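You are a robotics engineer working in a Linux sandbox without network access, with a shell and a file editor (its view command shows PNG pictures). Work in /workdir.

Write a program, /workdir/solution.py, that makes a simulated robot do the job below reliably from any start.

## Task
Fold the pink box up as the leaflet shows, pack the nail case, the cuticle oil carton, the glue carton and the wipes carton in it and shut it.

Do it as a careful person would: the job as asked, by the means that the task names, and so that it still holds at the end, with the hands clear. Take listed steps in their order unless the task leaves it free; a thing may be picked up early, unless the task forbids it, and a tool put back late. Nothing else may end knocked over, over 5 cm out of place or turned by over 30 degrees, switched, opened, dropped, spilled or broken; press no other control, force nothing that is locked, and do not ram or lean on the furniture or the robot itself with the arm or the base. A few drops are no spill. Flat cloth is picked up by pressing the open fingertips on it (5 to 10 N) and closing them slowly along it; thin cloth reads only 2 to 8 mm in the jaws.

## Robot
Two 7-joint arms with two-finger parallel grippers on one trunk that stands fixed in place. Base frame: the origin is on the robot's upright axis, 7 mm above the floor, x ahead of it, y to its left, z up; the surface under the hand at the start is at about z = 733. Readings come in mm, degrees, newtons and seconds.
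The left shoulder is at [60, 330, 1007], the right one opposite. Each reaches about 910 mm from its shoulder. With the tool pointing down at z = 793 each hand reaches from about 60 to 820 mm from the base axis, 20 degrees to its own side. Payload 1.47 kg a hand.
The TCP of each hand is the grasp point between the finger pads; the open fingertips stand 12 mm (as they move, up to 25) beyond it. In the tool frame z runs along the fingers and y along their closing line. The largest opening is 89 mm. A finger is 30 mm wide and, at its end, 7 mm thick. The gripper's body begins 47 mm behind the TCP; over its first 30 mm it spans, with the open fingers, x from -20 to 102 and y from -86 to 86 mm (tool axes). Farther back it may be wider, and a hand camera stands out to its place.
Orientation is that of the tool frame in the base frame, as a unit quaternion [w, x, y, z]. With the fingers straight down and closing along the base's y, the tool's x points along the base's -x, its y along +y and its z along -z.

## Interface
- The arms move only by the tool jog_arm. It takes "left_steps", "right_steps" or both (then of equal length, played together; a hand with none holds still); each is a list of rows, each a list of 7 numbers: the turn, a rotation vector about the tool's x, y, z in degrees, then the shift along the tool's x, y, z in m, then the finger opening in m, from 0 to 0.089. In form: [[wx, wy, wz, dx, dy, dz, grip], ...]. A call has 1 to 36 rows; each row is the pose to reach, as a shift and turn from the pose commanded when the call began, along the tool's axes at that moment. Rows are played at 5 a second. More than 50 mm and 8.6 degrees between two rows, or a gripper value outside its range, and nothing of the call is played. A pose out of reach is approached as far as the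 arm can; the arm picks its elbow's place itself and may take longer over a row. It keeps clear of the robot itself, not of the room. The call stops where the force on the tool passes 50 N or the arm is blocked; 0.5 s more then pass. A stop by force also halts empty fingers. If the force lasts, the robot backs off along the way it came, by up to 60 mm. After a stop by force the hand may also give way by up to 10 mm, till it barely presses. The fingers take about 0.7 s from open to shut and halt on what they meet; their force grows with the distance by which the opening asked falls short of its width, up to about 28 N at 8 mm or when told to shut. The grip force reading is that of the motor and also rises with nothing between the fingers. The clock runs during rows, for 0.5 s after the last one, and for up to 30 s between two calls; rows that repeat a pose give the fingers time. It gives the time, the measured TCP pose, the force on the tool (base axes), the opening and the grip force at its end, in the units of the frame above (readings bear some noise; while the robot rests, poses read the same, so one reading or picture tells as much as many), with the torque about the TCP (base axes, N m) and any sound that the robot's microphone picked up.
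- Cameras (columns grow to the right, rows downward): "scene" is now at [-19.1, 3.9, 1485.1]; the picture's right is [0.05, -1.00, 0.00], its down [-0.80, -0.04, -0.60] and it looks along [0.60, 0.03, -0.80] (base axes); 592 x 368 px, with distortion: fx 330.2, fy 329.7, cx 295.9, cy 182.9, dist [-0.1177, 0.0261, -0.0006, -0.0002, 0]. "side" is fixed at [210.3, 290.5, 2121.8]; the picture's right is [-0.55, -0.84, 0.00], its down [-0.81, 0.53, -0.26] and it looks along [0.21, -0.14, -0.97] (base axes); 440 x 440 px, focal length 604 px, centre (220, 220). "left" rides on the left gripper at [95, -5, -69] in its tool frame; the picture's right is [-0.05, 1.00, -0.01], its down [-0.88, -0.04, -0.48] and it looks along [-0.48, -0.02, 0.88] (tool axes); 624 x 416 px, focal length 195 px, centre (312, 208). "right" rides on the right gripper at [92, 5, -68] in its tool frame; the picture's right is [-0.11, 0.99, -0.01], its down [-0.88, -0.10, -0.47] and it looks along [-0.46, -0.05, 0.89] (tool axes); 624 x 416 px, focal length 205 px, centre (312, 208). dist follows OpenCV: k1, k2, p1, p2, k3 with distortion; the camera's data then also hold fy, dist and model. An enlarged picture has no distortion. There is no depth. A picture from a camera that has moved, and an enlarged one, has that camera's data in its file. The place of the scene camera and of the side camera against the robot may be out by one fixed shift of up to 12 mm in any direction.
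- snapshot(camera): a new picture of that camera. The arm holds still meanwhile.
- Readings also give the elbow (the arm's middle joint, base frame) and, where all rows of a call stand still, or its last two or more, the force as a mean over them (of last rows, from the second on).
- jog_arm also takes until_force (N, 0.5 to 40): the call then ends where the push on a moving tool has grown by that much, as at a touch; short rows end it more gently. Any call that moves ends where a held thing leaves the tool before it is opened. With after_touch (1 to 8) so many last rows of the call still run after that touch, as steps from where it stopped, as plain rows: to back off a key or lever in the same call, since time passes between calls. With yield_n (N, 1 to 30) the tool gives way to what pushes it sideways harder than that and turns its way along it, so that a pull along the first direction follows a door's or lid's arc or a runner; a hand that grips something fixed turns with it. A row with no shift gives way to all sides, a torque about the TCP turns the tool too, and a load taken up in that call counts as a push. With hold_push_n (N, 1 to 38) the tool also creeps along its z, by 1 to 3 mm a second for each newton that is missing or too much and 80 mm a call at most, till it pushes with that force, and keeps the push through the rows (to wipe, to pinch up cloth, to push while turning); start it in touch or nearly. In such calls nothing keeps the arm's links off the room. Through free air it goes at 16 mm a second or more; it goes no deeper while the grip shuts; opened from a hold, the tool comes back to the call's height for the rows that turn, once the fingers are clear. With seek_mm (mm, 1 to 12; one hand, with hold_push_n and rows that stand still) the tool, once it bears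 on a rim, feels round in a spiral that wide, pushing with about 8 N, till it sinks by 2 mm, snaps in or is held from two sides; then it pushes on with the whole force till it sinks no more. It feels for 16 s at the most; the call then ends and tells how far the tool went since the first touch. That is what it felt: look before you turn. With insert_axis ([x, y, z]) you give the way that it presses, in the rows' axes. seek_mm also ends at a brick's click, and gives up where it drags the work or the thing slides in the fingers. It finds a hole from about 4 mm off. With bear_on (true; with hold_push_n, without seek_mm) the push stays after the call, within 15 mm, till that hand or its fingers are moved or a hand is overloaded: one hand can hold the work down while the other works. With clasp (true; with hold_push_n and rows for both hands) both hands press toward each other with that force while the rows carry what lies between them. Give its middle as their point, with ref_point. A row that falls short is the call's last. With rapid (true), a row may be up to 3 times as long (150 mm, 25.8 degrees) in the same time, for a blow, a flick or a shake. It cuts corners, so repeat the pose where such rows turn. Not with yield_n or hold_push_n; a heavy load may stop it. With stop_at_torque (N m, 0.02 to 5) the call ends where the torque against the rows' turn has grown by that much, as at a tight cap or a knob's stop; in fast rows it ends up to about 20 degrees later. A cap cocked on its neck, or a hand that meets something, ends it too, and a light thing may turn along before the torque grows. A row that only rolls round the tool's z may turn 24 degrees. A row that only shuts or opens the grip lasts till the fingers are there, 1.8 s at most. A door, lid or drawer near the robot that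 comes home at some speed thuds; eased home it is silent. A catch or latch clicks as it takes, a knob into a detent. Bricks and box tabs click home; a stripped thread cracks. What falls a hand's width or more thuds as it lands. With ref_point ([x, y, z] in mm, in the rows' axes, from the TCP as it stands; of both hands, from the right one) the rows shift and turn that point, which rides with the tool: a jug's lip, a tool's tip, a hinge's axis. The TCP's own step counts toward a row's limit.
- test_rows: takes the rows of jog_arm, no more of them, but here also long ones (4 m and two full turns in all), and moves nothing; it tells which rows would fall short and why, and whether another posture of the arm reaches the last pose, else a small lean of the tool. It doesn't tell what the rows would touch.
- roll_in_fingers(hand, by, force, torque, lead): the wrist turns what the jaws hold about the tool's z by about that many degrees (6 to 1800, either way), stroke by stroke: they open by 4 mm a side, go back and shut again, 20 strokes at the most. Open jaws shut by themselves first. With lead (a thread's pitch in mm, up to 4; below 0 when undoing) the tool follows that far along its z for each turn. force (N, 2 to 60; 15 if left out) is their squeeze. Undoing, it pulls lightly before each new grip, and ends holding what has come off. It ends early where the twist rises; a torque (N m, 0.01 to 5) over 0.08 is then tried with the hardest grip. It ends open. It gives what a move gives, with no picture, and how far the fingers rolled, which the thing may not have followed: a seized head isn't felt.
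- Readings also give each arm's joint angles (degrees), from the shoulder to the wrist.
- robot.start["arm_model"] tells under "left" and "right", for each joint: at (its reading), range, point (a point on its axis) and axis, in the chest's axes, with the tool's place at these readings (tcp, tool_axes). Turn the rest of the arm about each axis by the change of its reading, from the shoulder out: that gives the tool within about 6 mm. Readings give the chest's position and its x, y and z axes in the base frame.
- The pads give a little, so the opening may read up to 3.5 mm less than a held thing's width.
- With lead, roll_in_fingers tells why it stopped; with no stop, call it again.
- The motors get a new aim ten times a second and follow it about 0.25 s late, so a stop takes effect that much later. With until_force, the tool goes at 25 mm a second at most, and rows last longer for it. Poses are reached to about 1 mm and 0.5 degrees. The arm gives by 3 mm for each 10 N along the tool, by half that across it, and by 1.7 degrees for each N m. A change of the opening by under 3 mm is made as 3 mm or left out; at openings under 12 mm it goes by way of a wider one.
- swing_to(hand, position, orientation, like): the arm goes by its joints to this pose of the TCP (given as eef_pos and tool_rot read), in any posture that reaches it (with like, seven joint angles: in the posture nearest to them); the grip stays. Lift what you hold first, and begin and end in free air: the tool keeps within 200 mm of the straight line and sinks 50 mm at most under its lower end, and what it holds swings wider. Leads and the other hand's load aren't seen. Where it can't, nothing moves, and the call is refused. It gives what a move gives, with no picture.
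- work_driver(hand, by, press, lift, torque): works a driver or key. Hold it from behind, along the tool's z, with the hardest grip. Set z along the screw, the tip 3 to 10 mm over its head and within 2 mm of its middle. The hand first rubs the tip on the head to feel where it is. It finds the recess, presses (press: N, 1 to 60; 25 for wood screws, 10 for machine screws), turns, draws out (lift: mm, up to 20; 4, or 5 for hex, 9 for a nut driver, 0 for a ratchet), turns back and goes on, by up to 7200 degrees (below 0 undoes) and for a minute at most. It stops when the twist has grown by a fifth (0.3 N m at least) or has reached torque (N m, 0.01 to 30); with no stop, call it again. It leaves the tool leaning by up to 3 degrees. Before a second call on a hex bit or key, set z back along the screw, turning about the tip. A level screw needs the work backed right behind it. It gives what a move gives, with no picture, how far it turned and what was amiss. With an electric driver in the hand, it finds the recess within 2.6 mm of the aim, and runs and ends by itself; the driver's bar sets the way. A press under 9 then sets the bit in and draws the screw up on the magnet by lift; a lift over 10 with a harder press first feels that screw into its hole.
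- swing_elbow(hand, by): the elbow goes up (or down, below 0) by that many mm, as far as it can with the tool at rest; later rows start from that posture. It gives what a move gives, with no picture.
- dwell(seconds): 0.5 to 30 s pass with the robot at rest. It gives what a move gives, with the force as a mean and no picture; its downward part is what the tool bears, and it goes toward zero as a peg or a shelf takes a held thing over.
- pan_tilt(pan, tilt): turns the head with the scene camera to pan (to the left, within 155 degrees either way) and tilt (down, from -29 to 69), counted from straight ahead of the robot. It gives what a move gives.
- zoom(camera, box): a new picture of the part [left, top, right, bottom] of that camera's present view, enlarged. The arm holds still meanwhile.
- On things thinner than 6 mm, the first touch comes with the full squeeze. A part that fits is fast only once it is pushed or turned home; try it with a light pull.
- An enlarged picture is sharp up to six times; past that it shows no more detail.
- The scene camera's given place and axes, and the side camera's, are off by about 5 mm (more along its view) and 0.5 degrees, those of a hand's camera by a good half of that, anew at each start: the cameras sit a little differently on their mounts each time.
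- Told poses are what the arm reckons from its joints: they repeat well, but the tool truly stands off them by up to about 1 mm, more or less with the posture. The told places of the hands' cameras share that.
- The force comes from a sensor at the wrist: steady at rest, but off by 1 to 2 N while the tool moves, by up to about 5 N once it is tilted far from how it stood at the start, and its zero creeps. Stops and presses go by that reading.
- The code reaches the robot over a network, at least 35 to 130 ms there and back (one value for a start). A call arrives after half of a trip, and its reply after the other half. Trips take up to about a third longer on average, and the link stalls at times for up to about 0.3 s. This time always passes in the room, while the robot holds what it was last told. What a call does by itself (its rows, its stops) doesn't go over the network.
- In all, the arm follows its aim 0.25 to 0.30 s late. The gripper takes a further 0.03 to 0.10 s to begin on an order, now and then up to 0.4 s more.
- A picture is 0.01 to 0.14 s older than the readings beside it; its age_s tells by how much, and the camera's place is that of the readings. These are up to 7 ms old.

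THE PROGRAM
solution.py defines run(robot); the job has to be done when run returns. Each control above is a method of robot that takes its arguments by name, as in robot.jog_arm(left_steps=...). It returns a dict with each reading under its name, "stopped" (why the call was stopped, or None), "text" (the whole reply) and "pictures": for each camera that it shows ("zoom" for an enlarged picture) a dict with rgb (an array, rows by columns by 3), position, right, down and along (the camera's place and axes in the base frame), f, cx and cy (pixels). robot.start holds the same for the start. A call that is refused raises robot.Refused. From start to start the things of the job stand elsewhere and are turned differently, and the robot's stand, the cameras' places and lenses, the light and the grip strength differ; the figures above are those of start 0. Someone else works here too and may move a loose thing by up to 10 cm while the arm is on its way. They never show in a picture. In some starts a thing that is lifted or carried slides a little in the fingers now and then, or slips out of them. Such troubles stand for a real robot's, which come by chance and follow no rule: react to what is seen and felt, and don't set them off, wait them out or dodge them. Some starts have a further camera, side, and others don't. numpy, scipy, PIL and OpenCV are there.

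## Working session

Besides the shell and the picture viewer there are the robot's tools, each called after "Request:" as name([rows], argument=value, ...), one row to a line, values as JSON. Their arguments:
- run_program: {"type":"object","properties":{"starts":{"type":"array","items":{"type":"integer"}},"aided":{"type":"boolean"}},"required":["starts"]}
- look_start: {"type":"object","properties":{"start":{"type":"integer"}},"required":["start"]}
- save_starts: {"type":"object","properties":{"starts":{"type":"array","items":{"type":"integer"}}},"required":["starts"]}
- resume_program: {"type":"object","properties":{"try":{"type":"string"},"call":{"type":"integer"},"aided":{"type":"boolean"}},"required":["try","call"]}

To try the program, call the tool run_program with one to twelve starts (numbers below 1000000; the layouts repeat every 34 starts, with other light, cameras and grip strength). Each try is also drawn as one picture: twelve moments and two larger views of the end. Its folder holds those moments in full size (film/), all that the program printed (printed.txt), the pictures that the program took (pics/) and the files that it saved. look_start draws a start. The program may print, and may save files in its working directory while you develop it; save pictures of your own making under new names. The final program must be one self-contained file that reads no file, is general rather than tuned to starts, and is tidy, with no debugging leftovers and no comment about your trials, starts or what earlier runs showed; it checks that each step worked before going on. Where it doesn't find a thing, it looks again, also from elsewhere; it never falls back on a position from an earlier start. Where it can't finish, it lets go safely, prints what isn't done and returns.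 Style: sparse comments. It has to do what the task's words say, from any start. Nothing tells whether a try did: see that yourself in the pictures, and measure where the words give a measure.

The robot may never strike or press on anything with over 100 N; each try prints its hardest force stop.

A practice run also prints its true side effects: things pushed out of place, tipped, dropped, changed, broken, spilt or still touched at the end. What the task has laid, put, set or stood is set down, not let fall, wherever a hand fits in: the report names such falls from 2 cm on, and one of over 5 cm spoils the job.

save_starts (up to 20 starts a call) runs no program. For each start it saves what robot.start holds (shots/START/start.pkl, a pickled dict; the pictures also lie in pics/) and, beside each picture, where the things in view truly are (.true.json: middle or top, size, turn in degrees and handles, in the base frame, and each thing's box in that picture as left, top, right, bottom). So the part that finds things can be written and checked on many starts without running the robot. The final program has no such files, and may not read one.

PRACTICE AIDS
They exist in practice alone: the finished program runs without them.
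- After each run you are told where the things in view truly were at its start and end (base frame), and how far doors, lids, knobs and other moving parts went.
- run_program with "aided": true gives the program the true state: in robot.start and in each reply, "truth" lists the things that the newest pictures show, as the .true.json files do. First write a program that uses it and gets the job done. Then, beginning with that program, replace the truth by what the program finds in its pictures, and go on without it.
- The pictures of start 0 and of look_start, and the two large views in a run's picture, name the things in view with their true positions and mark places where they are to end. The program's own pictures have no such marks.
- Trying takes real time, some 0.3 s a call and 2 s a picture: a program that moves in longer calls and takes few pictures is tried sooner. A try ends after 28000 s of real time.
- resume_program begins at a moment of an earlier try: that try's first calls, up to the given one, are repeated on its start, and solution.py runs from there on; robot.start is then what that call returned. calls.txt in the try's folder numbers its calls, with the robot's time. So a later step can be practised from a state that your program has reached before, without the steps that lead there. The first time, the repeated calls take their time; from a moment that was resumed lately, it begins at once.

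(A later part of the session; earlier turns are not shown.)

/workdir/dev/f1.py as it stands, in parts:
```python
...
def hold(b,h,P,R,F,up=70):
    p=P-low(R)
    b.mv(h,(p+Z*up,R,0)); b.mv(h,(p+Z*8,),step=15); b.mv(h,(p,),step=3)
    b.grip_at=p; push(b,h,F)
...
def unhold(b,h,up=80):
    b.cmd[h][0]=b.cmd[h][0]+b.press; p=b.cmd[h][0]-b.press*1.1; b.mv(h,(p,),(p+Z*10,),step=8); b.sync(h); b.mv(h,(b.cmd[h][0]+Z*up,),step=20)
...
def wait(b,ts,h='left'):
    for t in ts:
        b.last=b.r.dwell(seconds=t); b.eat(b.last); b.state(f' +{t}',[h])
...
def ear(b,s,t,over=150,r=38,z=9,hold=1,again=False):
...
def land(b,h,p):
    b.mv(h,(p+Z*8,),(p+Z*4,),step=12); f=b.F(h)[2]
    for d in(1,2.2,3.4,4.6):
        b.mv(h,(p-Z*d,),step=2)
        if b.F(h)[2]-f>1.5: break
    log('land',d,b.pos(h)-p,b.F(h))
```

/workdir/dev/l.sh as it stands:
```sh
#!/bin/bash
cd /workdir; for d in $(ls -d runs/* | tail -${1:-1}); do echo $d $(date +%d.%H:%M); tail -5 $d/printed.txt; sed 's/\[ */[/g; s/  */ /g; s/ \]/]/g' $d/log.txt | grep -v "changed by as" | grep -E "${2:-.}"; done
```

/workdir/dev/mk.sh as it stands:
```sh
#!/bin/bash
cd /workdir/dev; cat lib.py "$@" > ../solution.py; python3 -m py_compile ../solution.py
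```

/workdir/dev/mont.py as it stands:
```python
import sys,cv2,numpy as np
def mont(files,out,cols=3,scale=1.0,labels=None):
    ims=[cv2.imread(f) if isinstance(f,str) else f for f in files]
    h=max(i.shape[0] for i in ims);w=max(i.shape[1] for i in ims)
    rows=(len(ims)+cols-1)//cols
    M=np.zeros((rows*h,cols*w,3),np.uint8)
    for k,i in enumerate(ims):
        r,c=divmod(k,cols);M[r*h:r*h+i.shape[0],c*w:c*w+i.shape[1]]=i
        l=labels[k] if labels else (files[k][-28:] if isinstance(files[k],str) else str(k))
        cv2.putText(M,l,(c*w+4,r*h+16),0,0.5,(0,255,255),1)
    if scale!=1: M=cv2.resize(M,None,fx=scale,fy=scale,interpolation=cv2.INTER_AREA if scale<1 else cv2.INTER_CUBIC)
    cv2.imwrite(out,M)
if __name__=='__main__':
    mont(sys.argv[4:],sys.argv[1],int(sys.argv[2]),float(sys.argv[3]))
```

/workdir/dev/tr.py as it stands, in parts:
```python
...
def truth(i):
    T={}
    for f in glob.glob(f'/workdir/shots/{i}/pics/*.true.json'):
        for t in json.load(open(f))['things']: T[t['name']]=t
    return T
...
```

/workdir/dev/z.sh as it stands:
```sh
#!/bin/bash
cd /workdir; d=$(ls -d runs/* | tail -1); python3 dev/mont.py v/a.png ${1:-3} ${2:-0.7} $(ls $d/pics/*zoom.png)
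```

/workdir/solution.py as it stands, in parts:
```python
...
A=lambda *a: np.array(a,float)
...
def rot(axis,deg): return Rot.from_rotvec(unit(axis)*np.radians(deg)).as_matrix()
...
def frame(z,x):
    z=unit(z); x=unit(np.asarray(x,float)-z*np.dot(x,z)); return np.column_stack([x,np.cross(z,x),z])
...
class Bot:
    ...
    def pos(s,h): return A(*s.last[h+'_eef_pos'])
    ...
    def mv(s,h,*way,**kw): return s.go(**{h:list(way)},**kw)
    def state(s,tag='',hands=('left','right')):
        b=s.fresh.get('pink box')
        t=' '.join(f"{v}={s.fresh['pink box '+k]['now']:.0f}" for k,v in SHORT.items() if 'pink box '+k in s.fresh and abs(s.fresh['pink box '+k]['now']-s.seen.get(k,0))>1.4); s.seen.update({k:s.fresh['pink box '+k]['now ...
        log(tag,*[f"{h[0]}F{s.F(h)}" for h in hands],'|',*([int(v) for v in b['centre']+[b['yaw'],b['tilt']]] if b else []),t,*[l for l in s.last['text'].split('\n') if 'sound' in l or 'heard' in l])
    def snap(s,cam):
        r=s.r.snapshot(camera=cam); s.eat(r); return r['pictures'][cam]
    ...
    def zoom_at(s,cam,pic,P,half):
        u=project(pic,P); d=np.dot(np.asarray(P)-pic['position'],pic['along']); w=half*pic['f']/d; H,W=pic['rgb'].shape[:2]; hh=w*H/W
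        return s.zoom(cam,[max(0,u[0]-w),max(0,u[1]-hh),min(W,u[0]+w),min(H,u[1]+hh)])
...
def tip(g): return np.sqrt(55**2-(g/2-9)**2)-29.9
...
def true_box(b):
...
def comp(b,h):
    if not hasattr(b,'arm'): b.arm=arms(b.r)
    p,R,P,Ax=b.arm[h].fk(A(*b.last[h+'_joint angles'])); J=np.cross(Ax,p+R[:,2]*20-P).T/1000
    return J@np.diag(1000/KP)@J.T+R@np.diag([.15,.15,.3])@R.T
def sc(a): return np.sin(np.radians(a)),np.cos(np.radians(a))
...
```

```bash
cd /workdir && python3 dev/mont.py v/a.png 3 0.6 runs/003_start0/pics/00[5-9]_zoom.png runs/003_start0/pics/010_zoom.png
```

```text
(no output)
```

View /workdir/v/a.png

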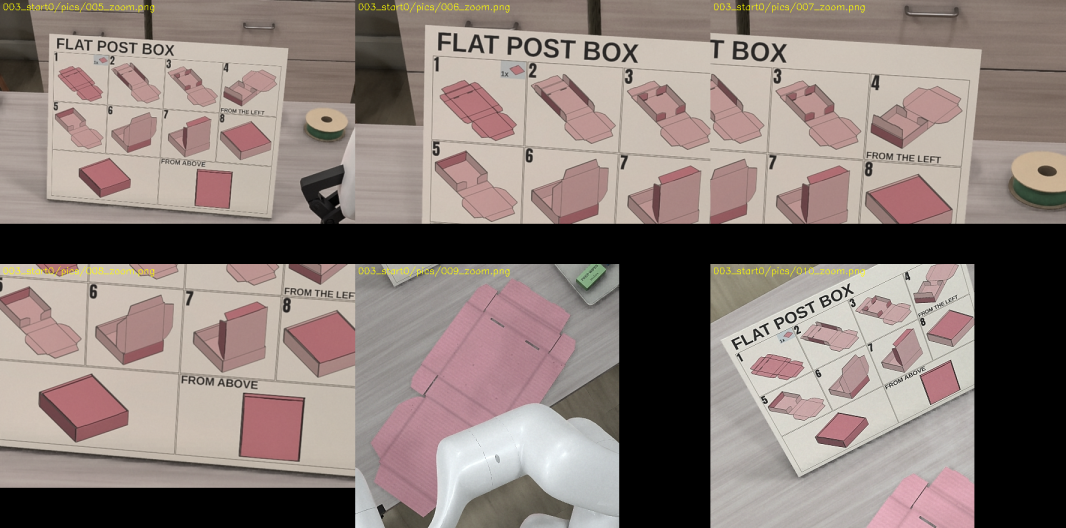

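```bash
cd /workdir
cat > dev/f3.py <<'E'
def lidpose(c,Rb,t,s,phi,g,a,w,S=143,lam=12,dip=0):
    sn,cs=sc(t); d=A(0,cs,sn); n=A(0,-sn,cs); u=X*s
    P=A(0,91.5,1.5)+(48+S)*d+u*(82+a)+n*w
    sn,cs=sc(t+dip); d=A(0,cs,sn); n=A(0,-sn,cs)
    sn,cs=sc(phi); y=u*sn+n*cs; m=u*cs-n*sn
    sn,cs=sc(lam); z=-(d*cs+m*sn); m=m*cs-d*sn
    return c+Rb@(P+15*m+g/2*y-z*tip(g)),Rb@frame(z,s*m),g
def lidup(b):
    h='left'; c,Rb=true_box(b); W=lambda *p:c+Rb@A(*p)
    o=Rb@Y; L=260.5; w=Rb@X; H=W(15,91.5,0)
    R0=frame(-Z-0.045*o,w); e0=A(15,44.4*np.sign(R0[:,1]@o),tip(88.8)); C=np.zeros((3,3))
    def at(a,N,yaw,roll,lean=0,k=0,T=1):
        s,c=sc(a); r=o*c+Z*s; t=Z*c-o*s; R=rot(w,-lean)@rot(Z,-yaw)@rot(o,-roll)@R0
        return H+r*(L-1.5*min(1,(a/15)**2))-k*30*w-R@(e0-k*A(30,0,11))+C@(-N*r+min(T,T*a/16)*t),R
    p,R=at(0,0,3,0); p=p+o*6; b.mv(h,(p+Z*70,R,89)); land(b,h,p)
    H=H+Z*(b.pos(h)+b.R(h)@e0-H)[2]; C=comp(b,h)
    b.mv(h,at(0,7,3,0),step=3); b.state('edge',[h])
    b.mv(h,*[at(a,6,3,0) for a in(.2,.5,1,1.5,2.2,3,4,5)],*[at(5,6,3,r) for r in range(3,22,3)],at(5,6,0,21),step=20); b.state('walked',[h])
    b.mv(h,at(5,6,-3,21,0,1),*[at(5,6,-5,r,0,1) for r in(21,14,7,0)],step=20); b.state('unrolled',[h])
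    b.mv(h,*[at(5+x*2,6-x*.6,-5+x*.5,0,x*5.5,1) for x in range(1,11)],step=20); b.state('ramp',[h])
    P=lambda t,g,S,dip:lidpose(c,Rb,t,1,0,g,-97,-1.5,S,0,dip)
    b.mv(h,P(25,89,200,7),P(30,89,168,2),P(35,50,165,0),step=12); b.state('in',[h])
    b.mv(h,*[P(t,50,165,0) for t in range(40,96,5)]); b.state('up'); wait(b,(3,))
def wing(b,s,t=80,over=160):
    h='left'; c,Rb=true_box(b); P=lambda *a,**k:lidpose(c,Rb,t,s,*a,**k); st=lambda m:b.state(f'{m} g{b.last["left_opening"]}',[h])
    def on(th,r): sn,cs=sc(th); return A(r*cs+1.5*sn,r*sn-1.5*cs)
    b.mv(h,P(0,50,-60,-1.5,165,0),P(0,50,0,-1.5,160),P(0,30,14,-1.5,138),step=15); st('at wing')
    b.mv(h,P(0,15,14,-1.5,138),P(0,3,14,-1.5,138)[:2]+(0,),()); st('pinched')
    b.mv(h,*[P(-x,3,*on(x,14),138)[:2]+(0,) for x in range(7,106,7)]); st('turned')
    b.mv(h,*[P(-x,3,*on(x,14),138)[:2]+(0,) for x in range(98,55,-7)]); st('back')
    b.mv(h,*[P(-56,g,*on(56,14),138) for g in(8,14,20,28,36,44)],P(-56,50,*on(56,-12)),step=8); st('slid')
    b.mv(h,*[P(-x,50,*on(x,-12)) for x in range(49,-1,-7)],*[P(x,50,-8,-1.5) for x in range(7,50,7)],P(49,45,-8,-1.5),P(49,40,-8,-1.5)); st('round')
    def at(th):
        B=on(th,33); a=min(-8,B[0]); d=B-A(a,-1.5)
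        return P(np.degrees(np.arctan2(*d)),np.hypot(*d),a,-1.5)
    b.mv(h,*[at(x) for x in range(50,101,10)]); st('100')
    b.mv(h,*[at(x) for x in range(110,over+1,10)],()); st('over'); b.zoom_at('scene',b.S,b.pos(h),130); wait(b,(3,))
    b.mv(h,*[P(0,g,-30,-1.5) for g in(22,30,40,50)],P(0,50,-30,-1.5,165,0),step=12); st('open')
def flap(b,t0=80,t=35):
    h='left'; c,Rb=true_box(b); st=lambda m:b.state(f'{m} g{b.last["left_opening"]}')
    def P(t,f,g,r=14,w=-1.5):
        sn,cs=sc(f); p,R,_=lidpose(c,Rb,t,1,0,max(g,3),-97,r*sn+w*cs,173+r*cs-w*sn,0,f); return p,R,g
    b.mv(h,P(t0,0,50,-8),*[P(x,0,50,-8) for x in range(t0,t-1,-5)],P(t,0,30),P(t,0,15),P(t,0,0),(),step=20); st('pinched')
    b.mv(h,*[P(t,f,0) for f in range(7,106,7)]); st('turned'); b.zoom_at('scene',b.S,b.pos(h),130)
    b.mv(h,*[P(t,f,0) for f in range(98,55,-7)],P(t,56,25,w=-12),(),P(t,56,25,70,-12),step=15); st('off'); wait(b,(3,))
E
cat > dev/e8.py <<'E'
def run(robot):
    b=Bot(robot); b.S=b.snap('scene'); c,Rb=true_box(b); W=lambda *p:c+Rb@A(*p)
    hold(b,'right',W(0,-20,3),Rb@frame(A(0,0.3,-1),X),A(0,0,-35),up=100)
    ear(b,1,1,160,hold=3,again=True); ear(b,-1,1,160,hold=3,again=True)
    b.mv('left',(W(0,300,130),),(None,Rb@frame(-Z,X))); unhold(b,'right',10); c,Rb=true_box(b)
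    hold(b,'right',W(0,40,3),Rb@frame(A(0,0.72,-1),X),A(0,0,-35),up=20)
    lidup(b); wing(b,1); wing(b,-1); flap(b)
E
dev/mk.sh f1.py f2.py f3.py e8.py; sed -n '/^def run/,$p' runs/051_start16/solution.py | head; sed -n '/^def run/,$p' runs/045_start16/solution.py | head;  sed -n '/^def run/,$p' runs/038_start16/solution.py | head
```

```text
def run(robot):
    b=Bot(robot); S=b.snap('scene'); c,Rb=true_box(b); W=lambda *p:c+Rb@A(*p); h='left'; b.press=comp(b,'right')@A(0,0,-35)
    o=Rb@Y; R=b.R(h); b.cmd[h][2]=0; e=R@A(0,0,tip(0))-o*4.2
    sweep(b,h,W(0,312.4,0),o,40,e,[*range(15,100,8),100],T=3); b.state('over',[h]); b.mv(h,(W(0,365,60),),(W(0,365,130),),step=10); b.state('flap')
    unhold(b,'right',100); hold(b,'right',W(0,-10,3),Rb@frame(A(0,0.55,-1),X),A(0,0,-30),up=100); b.snap('scene')
    ear(b,1,1,160,hold=3,again=True); ear(b,-1,1,160,hold=3,again=True); c,Rb=true_box(b)
    at=lambda a:(W(*(lidpt(a,0,125,33)-X*81)),Rb@rot(X,a-40)@frame(-Z,Y))
    p,R=at(0); b.mv(h,(p-R[:,2]*90,R,30)); b.mv(h,(p,),step=15); b.mv(h,(p,R,0)); b.state('pinch')
    b.mv(h,*[at(x) for x in range(3,61,3)]); b.mv(h,(None,None,30)); p,R=at(60); b.mv(h,(p-R[:,2]*90,)); b.state('rest',[h])
    def at(a):
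def run(robot):
    b=Bot(robot); b.snap('scene'); c,Rb=true_box(b); W=lambda *p:c+Rb@A(*p); h='left'; b.press=comp(b,'right')@A(0,0,-25)
    unhold(b,'right',20); hold(b,'right',W(0,-10,3),Rb@frame(A(0,0.55,-1),X),A(0,0,-30),up=15); b.snap('scene')
    ear(b,1,1,165,hold=3,again=True); ear(b,-1,1,165,hold=3,again=True); c,Rb=true_box(b)
    at=lambda a:(W(*(lidpt(a,0,125,28)-X*81)),Rb@rot(X,a-40)@frame(-Z,Y))
    p,R=at(0); b.mv(h,(p-R[:,2]*90,R,30)); b.mv(h,(p,),step=15); b.mv(h,(p,R,0)); b.state('pinch')
    for a in(15,30,45,60): b.mv(h,*[at(x) for x in range(a-12,a+1,3)]); b.state(f'raise {a}',[h])
    b.mv(h,(None,None,30)); p,R=at(60); b.mv(h,(p-R[:,2]*90,)); b.state('rest',[h])
    R=Rb@frame(-Z,X); e=Rb@Y*44.4-Z*tip(88.8)
    def at(a):
def run(robot):
    b=Bot(robot); c,Rb=true_box(b); W=lambda *p:c+Rb@A(*p); h='right'; b.press=comp(b,'left')@A(0,0,-33)
    b.state('start'); roll(b)
    unhold(b,'left',90); b.mv('left',(W(0,200,200),)); b.mv('right',(W(0,-200,150),)); b.zoom_at('scene',b.snap('scene'),c,180)
```

Request:
resume_program(try="038_start16", call=126, aided=true)

```text
start 16: the program ran to its end; ended at 411 s after 65 calls; force stops 0; side effects: order box is still touched; picture: runs/056_start16/film.png
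truly, at the start (base frame, mm): pink box middle [533.0, 101.0, 735.0], turned 6.0 degrees; nail case middle [695.0, -300.0, 747.0], turned -162.0 degrees; pink box inside top [533.0, 103.0, 736.0], turned 6.0 degrees; cuticle oil carton middle [753.0, -262.0, 750.0], turned 113.0 degrees; glue carton middle [776.0, -208.0, 747.0], turned -66.0 degrees; wipes carton middle [824.0, -190.0, 746.0], turned -39.0 degrees; pink box left back ear middle [412.0, 205.0, 735.0], turned to 0.0 degrees (shut 90.0, open 0.0); pink box left side middle [423.0, 90.0, 735.0], turned to 0.0 degrees (shut 90.0, open 0.0); pink box back wall middle [522.0, 216.0, 735.0], turned to -0.0 degrees (shut 90.0, open 0.0); pink box left lid wing middle [410.0, 319.0, 735.0], turned to 0.0 degrees (shut 90.0, open 0.0); pink box left front ear middle [435.0, -27.0, 735.0], turned to -0.0 degrees (shut 90.0, open 0.0); pink box lid middle [511.0, 326.0, 735.0], turned to 0.0 degrees (shut 90.0, open 0.0); pink box front wall middle [545.0, -14.0, 735.0], turned to -0.0 degrees (shut 90.0, open 0.0); pink box right back ear middle [632.0, 227.0, 735.0], turned to 0.0 degrees (shut 90.0, open 0.0); pink box right side middle [644.0, 112.0, 735.0], turned to 0.0 degrees (shut 90.0, open 0.0); pink box wall top middle [548.0, -41.0, 735.0], turned to -0.0 degrees (shut 90.0, open 0.0)
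truly, at the end (base frame, mm): pink box middle [536.0, 105.0, 735.0], turned 6.0 degrees; nail case middle [695.0, -300.0, 747.0], turned -162.0 degrees; pink box inside top [536.0, 106.0, 736.0], turned 6.0 degrees; cuticle oil carton middle [753.0, -262.0, 750.0], turned 113.0 degrees; glue carton middle [776.0, -208.0, 747.0], turned -66.0 degrees; wipes carton middle [824.0, -190.0, 746.0], turned -39.0 degrees; pink box left back ear middle [468.0, 185.0, 759.0], turned to 92.4 degrees (shut 90.0, open 0.0); pink box right back ear middle [587.0, 198.0, 759.0], turned to 91.8 degrees (shut 90.0, open 0.0); pink box back wall middle [525.0, 217.0, 747.0], turned to 29.6 degrees (shut 90.0, open 0.0); pink box left side middle [450.0, 96.0, 759.0], turned to 89.9 degrees (shut 90.0, open 0.0); pink box right side middle [622.0, 114.0, 759.0], turned to 90.0 degrees (shut 90.0, open 0.0); pink box lid flap middle [505.0, 406.0, 850.0], turned to 1.4 degrees (shut 90.0, open 0.0); pink box inner wall middle [545.0, 21.0, 760.0], turned to 95.1 degrees (shut 90.0, open 0.0); pink box wall top middle [545.0, 17.0, 783.0], turned to 84.0 degrees (shut 90.0, open 0.0); pink box front wall middle [546.0, 13.0, 759.0], turned to 89.4 degrees (shut 90.0, open 0.0); pink box left front ear middle [488.0, 11.0, 759.0], turned to 89.6 degrees (shut 90.0, open 0.0)
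truly, parts that move: pink box left back ear turns from 90 (shut) to 0 (open) degrees: 0 at the start, -45.2 to 161.2 on the way, 92.4 at the end; pink box left side turns from 90 (shut) to 0 (open) degrees: 0 at the start, 0 to 150.8 on the way, 89.9 at the end; pink box back wall turns from 90 (shut) to 0 (open) degrees: -0 at the start, -0 to 87.3 on the way, 29.6 at the end; pink box left lid wing turns from 90 (shut) to 0 (open) degrees: 0 at the start, 0 to 0 on the way, 0 at the end; pink box left front ear turns from 90 (shut) to 0 (open) degrees: -0 at the start, -45.3 to 132.6 on the way, 89.6 at the end; pink box lid turns from 90 (shut) to 0 (open) degrees: 0 at the start, -1.4 to 13.7 on the way, -1.4 at the end; pink box front wall turns from 90 (shut) to 0 (open) degrees: -0 at the start, -0.1 to 92.9 on the way, 89.4 at the end; pink box right back ear turns from 90 (shut) to 0 (open) degrees: 0 at the start, -58.2 to 160.3 on the way, 91.8 at the end
```

```bash
cd /workdir && dev/l.sh
```

```text
runs/056_start16 04.15:12
hold [-0.7 -0.7 -0.8] rF[-0.4 -0.9 34.9] | 536 103 735 6 0 LS=90 RS=90 LB=76 RB=76 LF=90 RF=90 FW=89 WT=84 IW=95
ear 120 lF[-0.1 0.3 0.] | 536 103 735 6 0 RB=119
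ear over lF[0.7 1. 0.5] | 536 103 735 6 0 RB=160
 +3 lF[1. 0. 0.3] | 536 103 735 6 0 
ear done lF[0.1 0.3 0.] | 536 103 735 6 0 RB=92
ear 120 lF[0.6 0.5 -0.2] | 536 103 735 6 0 LB=121
ear over lF[0.8 0.4 0.1] | 536 103 735 6 0 LB=161
 +3 lF[0.9 0.2 0.2] | 536 103 735 6 0 
ear done lF[0.1 0.1 -0.2] | 536 103 735 6 0 LB=92
hold [-0.1 -0.4 -0.7] rF[-2.9 -3.6 33.8] | 536 103 735 6 0 
land 1 [0.3 -0.2 0.4] [-0.9 -0.3 2.4]
edge lF[0.2 6.7 1.2] | 536 103 735 6 0 
walked lF[0. 7.3 0.5] | 536 103 735 5 0 BW=2 LID=4
unrolled lF[-1. 6.7 0.5] | 537 103 735 5 0 FL=2
ramp lF[0.2 0.7 -0.5] | 537 103 735 5 0 BW=14 LID=13
in lF[0.7 0. -1.] | 537 103 735 5 0 BW=24
up lF[0.6 0.7 0.2] rF[-2. -2. 33.4] | 537 103 735 5 0 BW=87 LID=11
 +3 lF[0.5 0.7 0.2] | 537 103 735 5 0 
at wing g30.0 lF[0.3 0.3 -0.2] | 537 103 735 5 0 BW=76
pinched g2.7 lF[0.1 0.7 0.7] | 537 103 735 5 0 BW=79
turned g3.1 lF[3.1 1.5 -1.6] | 537 103 735 5 0 LID=1 RW=105
back g2.7 lF[1. 1.6 -1.4] | 537 103 735 5 0 RW=57
slid g51.2 lF[6.3 0.3 -3.1] | 537 103 735 5 0 BW=69 RW=101
round g39.3 lF[10.1 1.2 0.2] | 536 104 735 6 0 RW=104
100 g34.4 lF[4.3 0.7 1.1] | 536 104 735 6 0 RW=101
over g13.7 lF[0.6 0. 0.2] | 536 104 735 6 0 BW=30
 +3 lF[0.5 0.1 0.1] | 536 104 735 6 0 
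open g49.6 lF[0.2 0.2 -0.5] | 536 104 735 6 0 
at wing g29.6 lF[0.2 0. 0.] | 536 104 735 6 0 
pinched g0.0 lF[0.3 -0.1 -0.1] | 536 104 735 6 0 
turned g0.0 lF[0.4 -0.2 -0.1] | 536 105 735 6 0 
back g0.0 lF[0.2 0.1 -0.1] | 536 105 735 6 0 
slid g50.0 lF[0.2 -0.2 0.] | 536 105 735 6 0 
round g39.9 lF[0.3 0. 0.1] | 536 105 735 6 0 
100 g34.0 lF[0.3 0. -0.4] | 536 105 735 6 0 
over g13.7 lF[0.3 -0.2 0.] | 536 105 735 6 0 
 +3 lF[0.2 -0.1 -0.] | 536 105 735 6 0 
open g49.6 lF[0.4 0.2 -0.2] | 536 105 735 6 0 
pinched g0.0 lF[0.5 -0.2 0.] rF[-2.5 -1.7 34.9] | 536 105 735 6 0 LID=-1
turned g0.0 lF[0.1 0.1 -0.2] rF[-3.2 -2.7 35.1] | 536 105 735 6 0 
off g24.8 lF[0.4 0. -0.1] rF[-2.9 -2.6 34.7] | 536 105 735 6 0 
 +3 lF[0.3 0. -0.2] | 536 105 735 6 0 
```

```bash
cd /workdir && python3 - <<'E'
import re
s=open('dev/f3.py').read()
i=s.index("    b.mv(h,P(0,50,-60"); j=s.index("    def at(th):")
s=s[:i]+'''    r=10; b.mv(h,P(0,50,-60,-1.5,165,0),P(0,50,0,-1.5,160),P(0,30,r,-1.5,136),step=15); st('at wing')
    b.mv(h,P(0,15,r,-1.5,136),P(0,3,r,-1.5,136)[:2]+(0,),()); st('pinched')
    b.mv(h,*[P(-x,3,*on(x,r),136)[:2]+(0,) for x in range(7,99,7)]); st('turned')
    b.mv(h,*[P(-x,3,*on(x,r),136)[:2]+(0,) for x in range(91,48,-7)]); st('back'); k=on(49,r)
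    b.mv(h,P(-49,14,*k,136),(),P(-42,22,*k,136),P(-35,30,*k,136),P(-28,38,*k,136),P(-21,44,*k,136),P(-14,50,*k,136)); st('opened')
    b.mv(h,P(-14,50,-4,-2.5,162),P(0,50,-10,-1.5,162),step=5); st('slid')
    b.mv(h,*[P(x,50,-8,-1.5) for x in range(7,50,7)],P(49,45,-8,-1.5),P(49,40,-8,-1.5)); st('round')
'''+s[j:]
open('dev/f3.py','w').write(s)
E
cat > dev/e8.py <<'E'
def run(robot):
    b=Bot(robot); b.S=b.snap('scene'); c,Rb=true_box(b); W=lambda *p:c+Rb@A(*p)
    wing(b,1); wing(b,-1); flap(b)
E
dev/mk.sh f1.py f2.py f3.py e8.py; grep -n dwell runs/056_start16/calls.txt | tail -6
```

```text
137:137 287.8 s dwell
144:144 300.4 s dwell
164:164 339.9 s dwell
174:174 364.6 s dwell
185:185 392.5 s dwell
191:191 411.4 s dwell
```

Request:
resume_program(try="056_start16", call=164, aided=true)

```text
start 16: the program ran to its end; ended at 412 s after 30 calls; force stops 0; side effects: order box is still touched; picture: runs/057_start16/film.png
truly, at the start (base frame, mm): pink box middle [533.0, 101.0, 735.0], turned 6.0 degrees; nail case middle [695.0, -300.0, 747.0], turned -162.0 degrees; pink box inside top [533.0, 103.0, 736.0], turned 6.0 degrees; cuticle oil carton middle [753.0, -262.0, 750.0], turned 113.0 degrees; glue carton middle [776.0, -208.0, 747.0], turned -66.0 degrees; wipes carton middle [824.0, -190.0, 746.0], turned -39.0 degrees; pink box left back ear middle [412.0, 205.0, 735.0], turned to 0.0 degrees (shut 90.0, open 0.0); pink box left side middle [423.0, 90.0, 735.0], turned to 0.0 degrees (shut 90.0, open 0.0); pink box back wall middle [522.0, 216.0, 735.0], turned to -0.0 degrees (shut 90.0, open 0.0); pink box left lid wing middle [410.0, 319.0, 735.0], turned to 0.0 degrees (shut 90.0, open 0.0); pink box left front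 ear middle [435.0, -27.0, 735.0], turned to -0.0 degrees (shut 90.0, open 0.0); pink box lid middle [511.0, 326.0, 735.0], turned to 0.0 degrees (shut 90.0, open 0.0); pink box front wall middle [545.0, -14.0, 735.0], turned to -0.0 degrees (shut 90.0, open 0.0); pink box right back ear middle [632.0, 227.0, 735.0], turned to 0.0 degrees (shut 90.0, open 0.0); pink box right side middle [644.0, 112.0, 735.0], turned to 0.0 degrees (shut 90.0, open 0.0); pink box wall top middle [548.0, -41.0, 735.0], turned to -0.0 degrees (shut 90.0, open 0.0)
truly, at the end (base frame, mm): pink box middle [537.0, 107.0, 735.0], turned 6.0 degrees; nail case middle [695.0, -300.0, 747.0], turned -162.0 degrees; pink box inside top [537.0, 109.0, 736.0], turned 6.0 degrees; cuticle oil carton middle [753.0, -262.0, 750.0], turned 113.0 degrees; glue carton middle [776.0, -208.0, 747.0], turned -66.0 degrees; wipes carton middle [824.0, -190.0, 746.0], turned -39.0 degrees; pink box lid flap middle [511.0, 381.0, 879.0], turned to 53.7 degrees (shut 90.0, open 0.0); pink box left back ear middle [469.0, 188.0, 759.0], turned to 92.4 degrees (shut 90.0, open 0.0); pink box back wall middle [526.0, 218.0, 749.0], turned to 34.4 degrees (shut 90.0, open 0.0); pink box right back ear middle [588.0, 200.0, 759.0], turned to 91.8 degrees (shut 90.0, open 0.0); pink box left side middle [451.0, 99.0, 759.0], turned to 89.9 degrees (shut 90.0, open 0.0); pink box right side middle [623.0, 115.0, 759.0], turned to 90.0 degrees (shut 90.0, open 0.0); pink box inner wall middle [545.0, 23.0, 760.0], turned to 95.1 degrees (shut 90.0, open 0.0); pink box wall top middle [546.0, 19.0, 783.0], turned to 84.0 degrees (shut 90.0, open 0.0); pink box front wall middle [546.0, 16.0, 759.0], turned to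 89.4 degrees (shut 90.0, open 0.0); pink box right front ear middle [603.0, 25.0, 759.0], turned to 89.6 degrees (shut 90.0, open 0.0)
truly, parts that move: pink box left back ear turns from 90 (shut) to 0 (open) degrees: 0 at the start, 0 to 161.2 on the way, 92.4 at the end; pink box left side turns from 90 (shut) to 0 (open) degrees: 0 at the start, 0 to 90 on the way, 89.9 at the end; pink box back wall turns from 90 (shut) to 0 (open) degrees: -0 at the start, -0 to 87.3 on the way, 34.4 at the end; pink box left lid wing turns from 90 (shut) to 0 (open) degrees: 0 at the start, 0 to 156.7 on the way, 89.5 at the end; pink box left front ear turns from 90 (shut) to 0 (open) degrees: -0 at the start, -0 to -0 on the way, -0 at the end; pink box lid turns from 90 (shut) to 0 (open) degrees: 0 at the start, -0.2 to 13.7 on the way, 1.3 at the end; pink box front wall turns from 90 (shut) to 0 (open) degrees: -0 at the start, -0 to 89.4 on the way, 89.4 at the end; pink box right back ear turns from 90 (shut) to 0 (open) degrees: 0 at the start, 0 to 160.3 on the way, 91.8 at the end
```

```bash
cd /workdir && dev/l.sh; dev/z.sh
```

```text
runs/057_start16 04.15:16
at wing g30.0 lF[0.4 0.5 -0.2] | 537 103 735 5 0 LS=90 RS=90 LB=92 RB=92 FW=89 WT=84 IW=95 BW=76
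pinched g3.1 lF[-0.9 0.9 0.2] | 537 103 735 5 0 BW=79
turned g3.1 lF[2.4 1.5 0.4] | 537 103 735 5 0 BW=80 RW=98
back g2.7 lF[0.3 1.6 1.] | 537 103 735 5 0 RW=50
opened g50.4 lF[1.9 0.8 0.6] | 537 103 735 5 0 BW=75 RW=57
slid g50.4 lF[9.6 1. -3.6] | 534 105 735 7 0 BW=77 RW=48
round g40.3 lF[0.5 0.3 0.] | 534 105 735 7 0 
100 g33.6 lF[3.9 1.2 0.] | 534 105 735 7 0 RW=90
 stopped: row 7 (left hand): the held thing left the tool; the comman
over g14.5 lF[3.2 0.8 -1.2] | 534 105 735 7 0 LID=5 RW=155
 +3 lF[3.3 0.8 -1.3] | 534 105 735 7 0 
open g50.0 lF[0.5 0.2 -0.3] | 534 105 735 7 0 RW=89
at wing g30.4 lF[0. 0.4 -0.3] | 535 106 735 7 0 
pinched g2.7 lF[-0.4 0.7 0.1] | 535 106 735 7 0 BW=79
turned g3.1 lF[1.2 1. -1.6] | 535 106 735 7 0 LID=2 LW=97
back g2.7 lF[1. 0.9 -0.9] | 535 106 735 7 0 LW=49
opened g50.4 lF[-2.1 0. -0.4] | 535 106 735 7 0 BW=75 LW=54
slid g50.4 lF[-9.6 -0.7 0.6] | 537 107 735 6 0 BW=76 LW=48
round g40.3 lF[0. 0.3 0.1] | 537 107 735 6 0 
100 g33.2 lF[-2.5 0.2 0.] | 537 107 735 6 0 LW=88
over g13.2 lF[-7.4 -0.2 1.2] | 537 107 735 5 0 LID=6 LW=156
 +3 lF[-6.7 -0.1 1.] | 537 107 735 5 0 
open g50.0 lF[0.7 0.4 -0.5] | 537 107 735 5 0 LW=90
pinched g2.7 lF[0.4 0.5 0.5] rF[0.2 2.5 33.7] | 537 107 735 5 0 BW=36 LID=-0
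turned g3.1 lF[3.3 0.8 0.7] rF[-0.1 2. 34.2] | 537 107 735 5 0 BW=34 LID=1 FL=104
off g24.8 lF[0.3 0.1 -0.2] rF[0.5 2.7 33.3] | 537 107 735 5 0 RF=90 FL=54
 +3 lF[0.3 0.1 -0.1] | 537 107 735 6 0 
```

View /workdir/v/a.png

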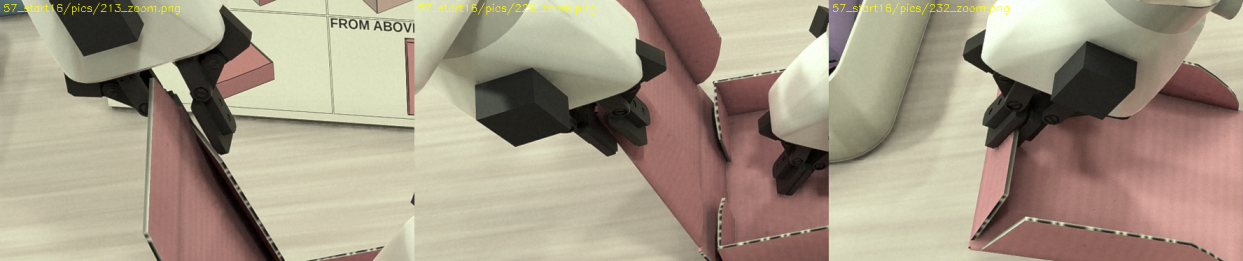

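```bash
cd /workdir
ls runs/051_start16 runs/057_start16; tail -3 runs/057_start16/calls.txt; cat dev/top.py dev/tr.py dev/mont.py; python3 - <<'E'
import sys; sys.path.insert(0,'dev')
from tr import truth
import numpy as np
for i in range(34):
    T=truth(i); b=T['pink box']; c=np.array(b['centre'][:2]); L=np.array([60,330]); R=np.array([60,-330])
    it=[np.array(T[k]['centre'][:2]) for k in('nail case','cuticle oil carton','glue carton','wipes carton') if k in T]
    print(i,c,b['yaw'],'dL %d dR %d'%(np.hypot(*(c-L)),np.hypot(*(c-R))),'items L',[int(np.hypot(*(p-L))) for p in it],'R',[int(np.hypot(*(p-R))) for p in it])
E
```

```text
runs/051_start16:
calls.txt
film
film.png
log.txt
pics
printed.txt
solution.py

runs/057_start16:
calls.txt
film
film.png
log.txt
pics
printed.txt
solution.py
192 405.1 s zoom
193 408.5 s jog_arm
194 412.1 s dwell
import sys,os; sys.path.insert(0,'/workdir/dev'); os.chdir('/tmp')
from lib import *
os.chdir('/workdir')
from tr import truth
from mont import mont
ims=[];s=4.6
for i in range(34):
    S=pickle.load(open(f'shots/{i}/start.pkl','rb')); z=truth(i)['pink box']['centre'][2]
    yy,xx=np.meshgrid(np.arange(900,-550,-s),np.arange(1100,100,-s))
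    p=S['pictures']['scene']; m=project(p,np.stack([xx,yy,0*xx+z],-1)).astype(np.float32)
    im=cv2.remap(p['rgb'][...,::-1],m[...,0],m[...,1],cv2.INTER_LINEAR)
    px=lambda x,y:(int((900-y)/s),int((1100-x)/s))
    for y in(330,-330): cv2.circle(im,px(60,y),int(700/s),(255,0,0))
    cv2.drawMarker(im,px(500,0),(0,0,255),0,8)
    ims.append(im)
mont(ims,'v/a.png',6)
import json,glob,pickle,numpy as np
def truth(i):
    T={}
    for f in glob.glob(f'/workdir/shots/{i}/pics/*.true.json'):
        for t in json.load(open(f))['things']: T[t['name']]=t
    return T
if __name__=='__main__':
    names=set()
    for i in range(34):
        T=truth(i); s=pickle.load(open(f'/workdir/shots/{i}/start.pkl','rb')); names|=set(T)
        b=T['pink box'];t=T.get('order tray',{'centre':[0,0],'yaw':0})
        print(i,[int(x) for x in b['centre']],b['size'][:2],b['yaw'],'tray',[int(x) for x in t['centre'][:2]],t['yaw'],'side' in s['pictures'],np.round(s['left_joint angles']).astype(int),np.round(s['right_joint angles']).astype(int))
    print(names)
import sys,cv2,numpy as np
def mont(files,out,cols=3,scale=1.0,labels=None):
    ims=[cv2.imread(f) if isinstance(f,str) else f for f in files]
    h=max(i.shape[0] for i in ims);w=max(i.shape[1] for i in ims)
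    rows=(len(ims)+cols-1)//cols
    M=np.zeros((rows*h,cols*w,3),np.uint8)
    for k,i in enumerate(ims):
        r,c=divmod(k,cols);M[r*h:r*h+i.shape[0],c*w:c*w+i.shape[1]]=i
        l=labels[k] if labels else (files[k][-28:] if isinstance(files[k],str) else str(k))
        cv2.putText(M,l,(c*w+4,r*h+16),0,0.5,(0,255,255),1)
    if scale!=1: M=cv2.resize(M,None,fx=scale,fy=scale,interpolation=cv2.INTER_AREA if scale<1 else cv2.INTER_CUBIC)
    cv2.imwrite(out,M)
if __name__=='__main__':
    mont(sys.argv[4:],sys.argv[1],int(sys.argv[2]),float(sys.argv[3]))
0 [547. 198.] 23.0 dL 504 dR 718 items L [832, 776, 751, 690] R [562, 566, 600, 586]
1 [430.  24.] -10.0 dL 480 dR 512 items L [711, 743, 750, 762] R [438, 503, 547, 613]
2 [546. 213.] -15.0 dL 499 dR 728 items L [695, 727, 781, 782] R [657, 619, 624, 565]
3 [567.   3.] -4.0 dL 603 dR 606 items L [987, 923, 868, 809] R [671, 611, 586, 546]
4 [566. 308.] 55.0 dL 506 dR 814 items L [631, 665, 732, 776] R [553, 621, 697, 749]
5 [580.  64.] 6.0 dL 584 dR 652 items L [799, 811, 790, 815] R [469, 536, 568, 623]
6 [469.  17.] -8.0 dL 515 dR 536 items L [846, 972, 897, 1014] R [474, 621, 560, 670]
7 [645. 252.] 14.0 dL 590 dR 825 items L [824, 690, 762, 645] R [605, 548, 604, 558]
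8 [480. 343.] 13.0 dL 420 dR 793 items L [538, 618, 671, 715] R [498, 528, 536, 585]
9 [499. 432.] 11.0 dL 450 dR 879 items L [681, 614, 554, 513] R [660, 643, 630, 659]
10 [560. 289.] -4.0 dL 501 dR 795 items L [691, 633, 584, 545] R [597, 526, 487, 434]
11 [520. 112.] 9.0 dL 509 dR 637 items L [725, 804, 862, 930] R [554, 590, 625, 633]
12 [612. 276.] -8.0 dL 554 dR 819 items L [688, 663, 654, 650] R [635, 576, 512, 453]
13 [625. 159.] -35.0 dL 590 dR 747 items L [779, 723, 753, 703] R [682, 544, 609, 495]
14 [434. 197.] 23.0 dL 396 dR 646 items L [689, 758, 815, 864] R [552, 586, 615, 624]
15 [530. 107.] 23.0 dL 520 dR 641 items L [799, 671, 736, 615] R [440, 402, 438, 423]
16 [533. 101.] 6.0 dL 525 dR 639 items L [894, 911, 895, 924] R [635, 696, 726, 776]
17 [478.  92.] -19.0 dL 481 dR 593 items L [926, 835, 776, 730] R [725, 656, 630, 570]
18 [581. 257.] 21.0 dL 526 dR 784 items L [778, 719, 671, 632] R [750, 695, 647, 572]
19 [593. 138.] 47.0 dL 566 dR 709 items L [789, 756, 704, 655] R [426, 473, 483, 496]
20 [474. 237.] 11.0 dL 424 dR 702 items L [694, 717, 688, 698] R [486, 566, 599, 657]
21 [437. 252.] -6.0 dL 384 dR 693 items L [653, 592, 616, 601] R [660, 595, 523, 461]
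22 [513. 364.] -17.0 dL 454 dR 828 items L [667, 604, 541, 467] R [629, 614, 592, 554]
23 [449. 251.] -18.0 dL 396 dR 699 items L [533, 668, 590, 702] R [465, 572, 516, 640]
24 [473. 345.] 25.0 dL 413 dR 791 items L [770, 704, 675, 644] R [690, 676, 685, 715]
25 [544. 410.] -8.0 dL 490 dR 884 items L [689, 676, 635, 624] R [740, 669, 608, 528]
26 [503. 307.] -4.0 dL 443 dR 775 items L [585, 606, 638, 706] R [429, 510, 569, 623]
27 [508. 245.] -152.0 dL 455 dR 728 items L [661, 699, 765, 805] R [428, 503, 544, 626]
28 [531. 277.] 25.0 dL 473 dR 768 items L [631, 667, 658, 734] R [562, 463, 524, 468]
29 [415. 320.] 9.0 dL 355 dR 740 items L [733, 650, 589, 535] R [636, 560, 546, 552]
30 [526.  77.] -6.0 dL 530 dR 618 items L [745, 801, 805, 859] R [507, 574, 622, 668]
31 [596. 153.] 0.0 dL 564 dR 721 items L [775, 814, 813, 842] R [687, 598, 647, 568]
32 [513. 246.] 7.0 dL 460 dR 732 items L [722, 653, 624, 578] R [680, 609, 574, 515]
33 [443. 281.] 9.0 dL 386 dR 721 items L [752, 695, 685, 661] R [754, 666, 608, 532]
```

```bash
cd /workdir && python3 dev/top.py
```

```text
(no output)
```

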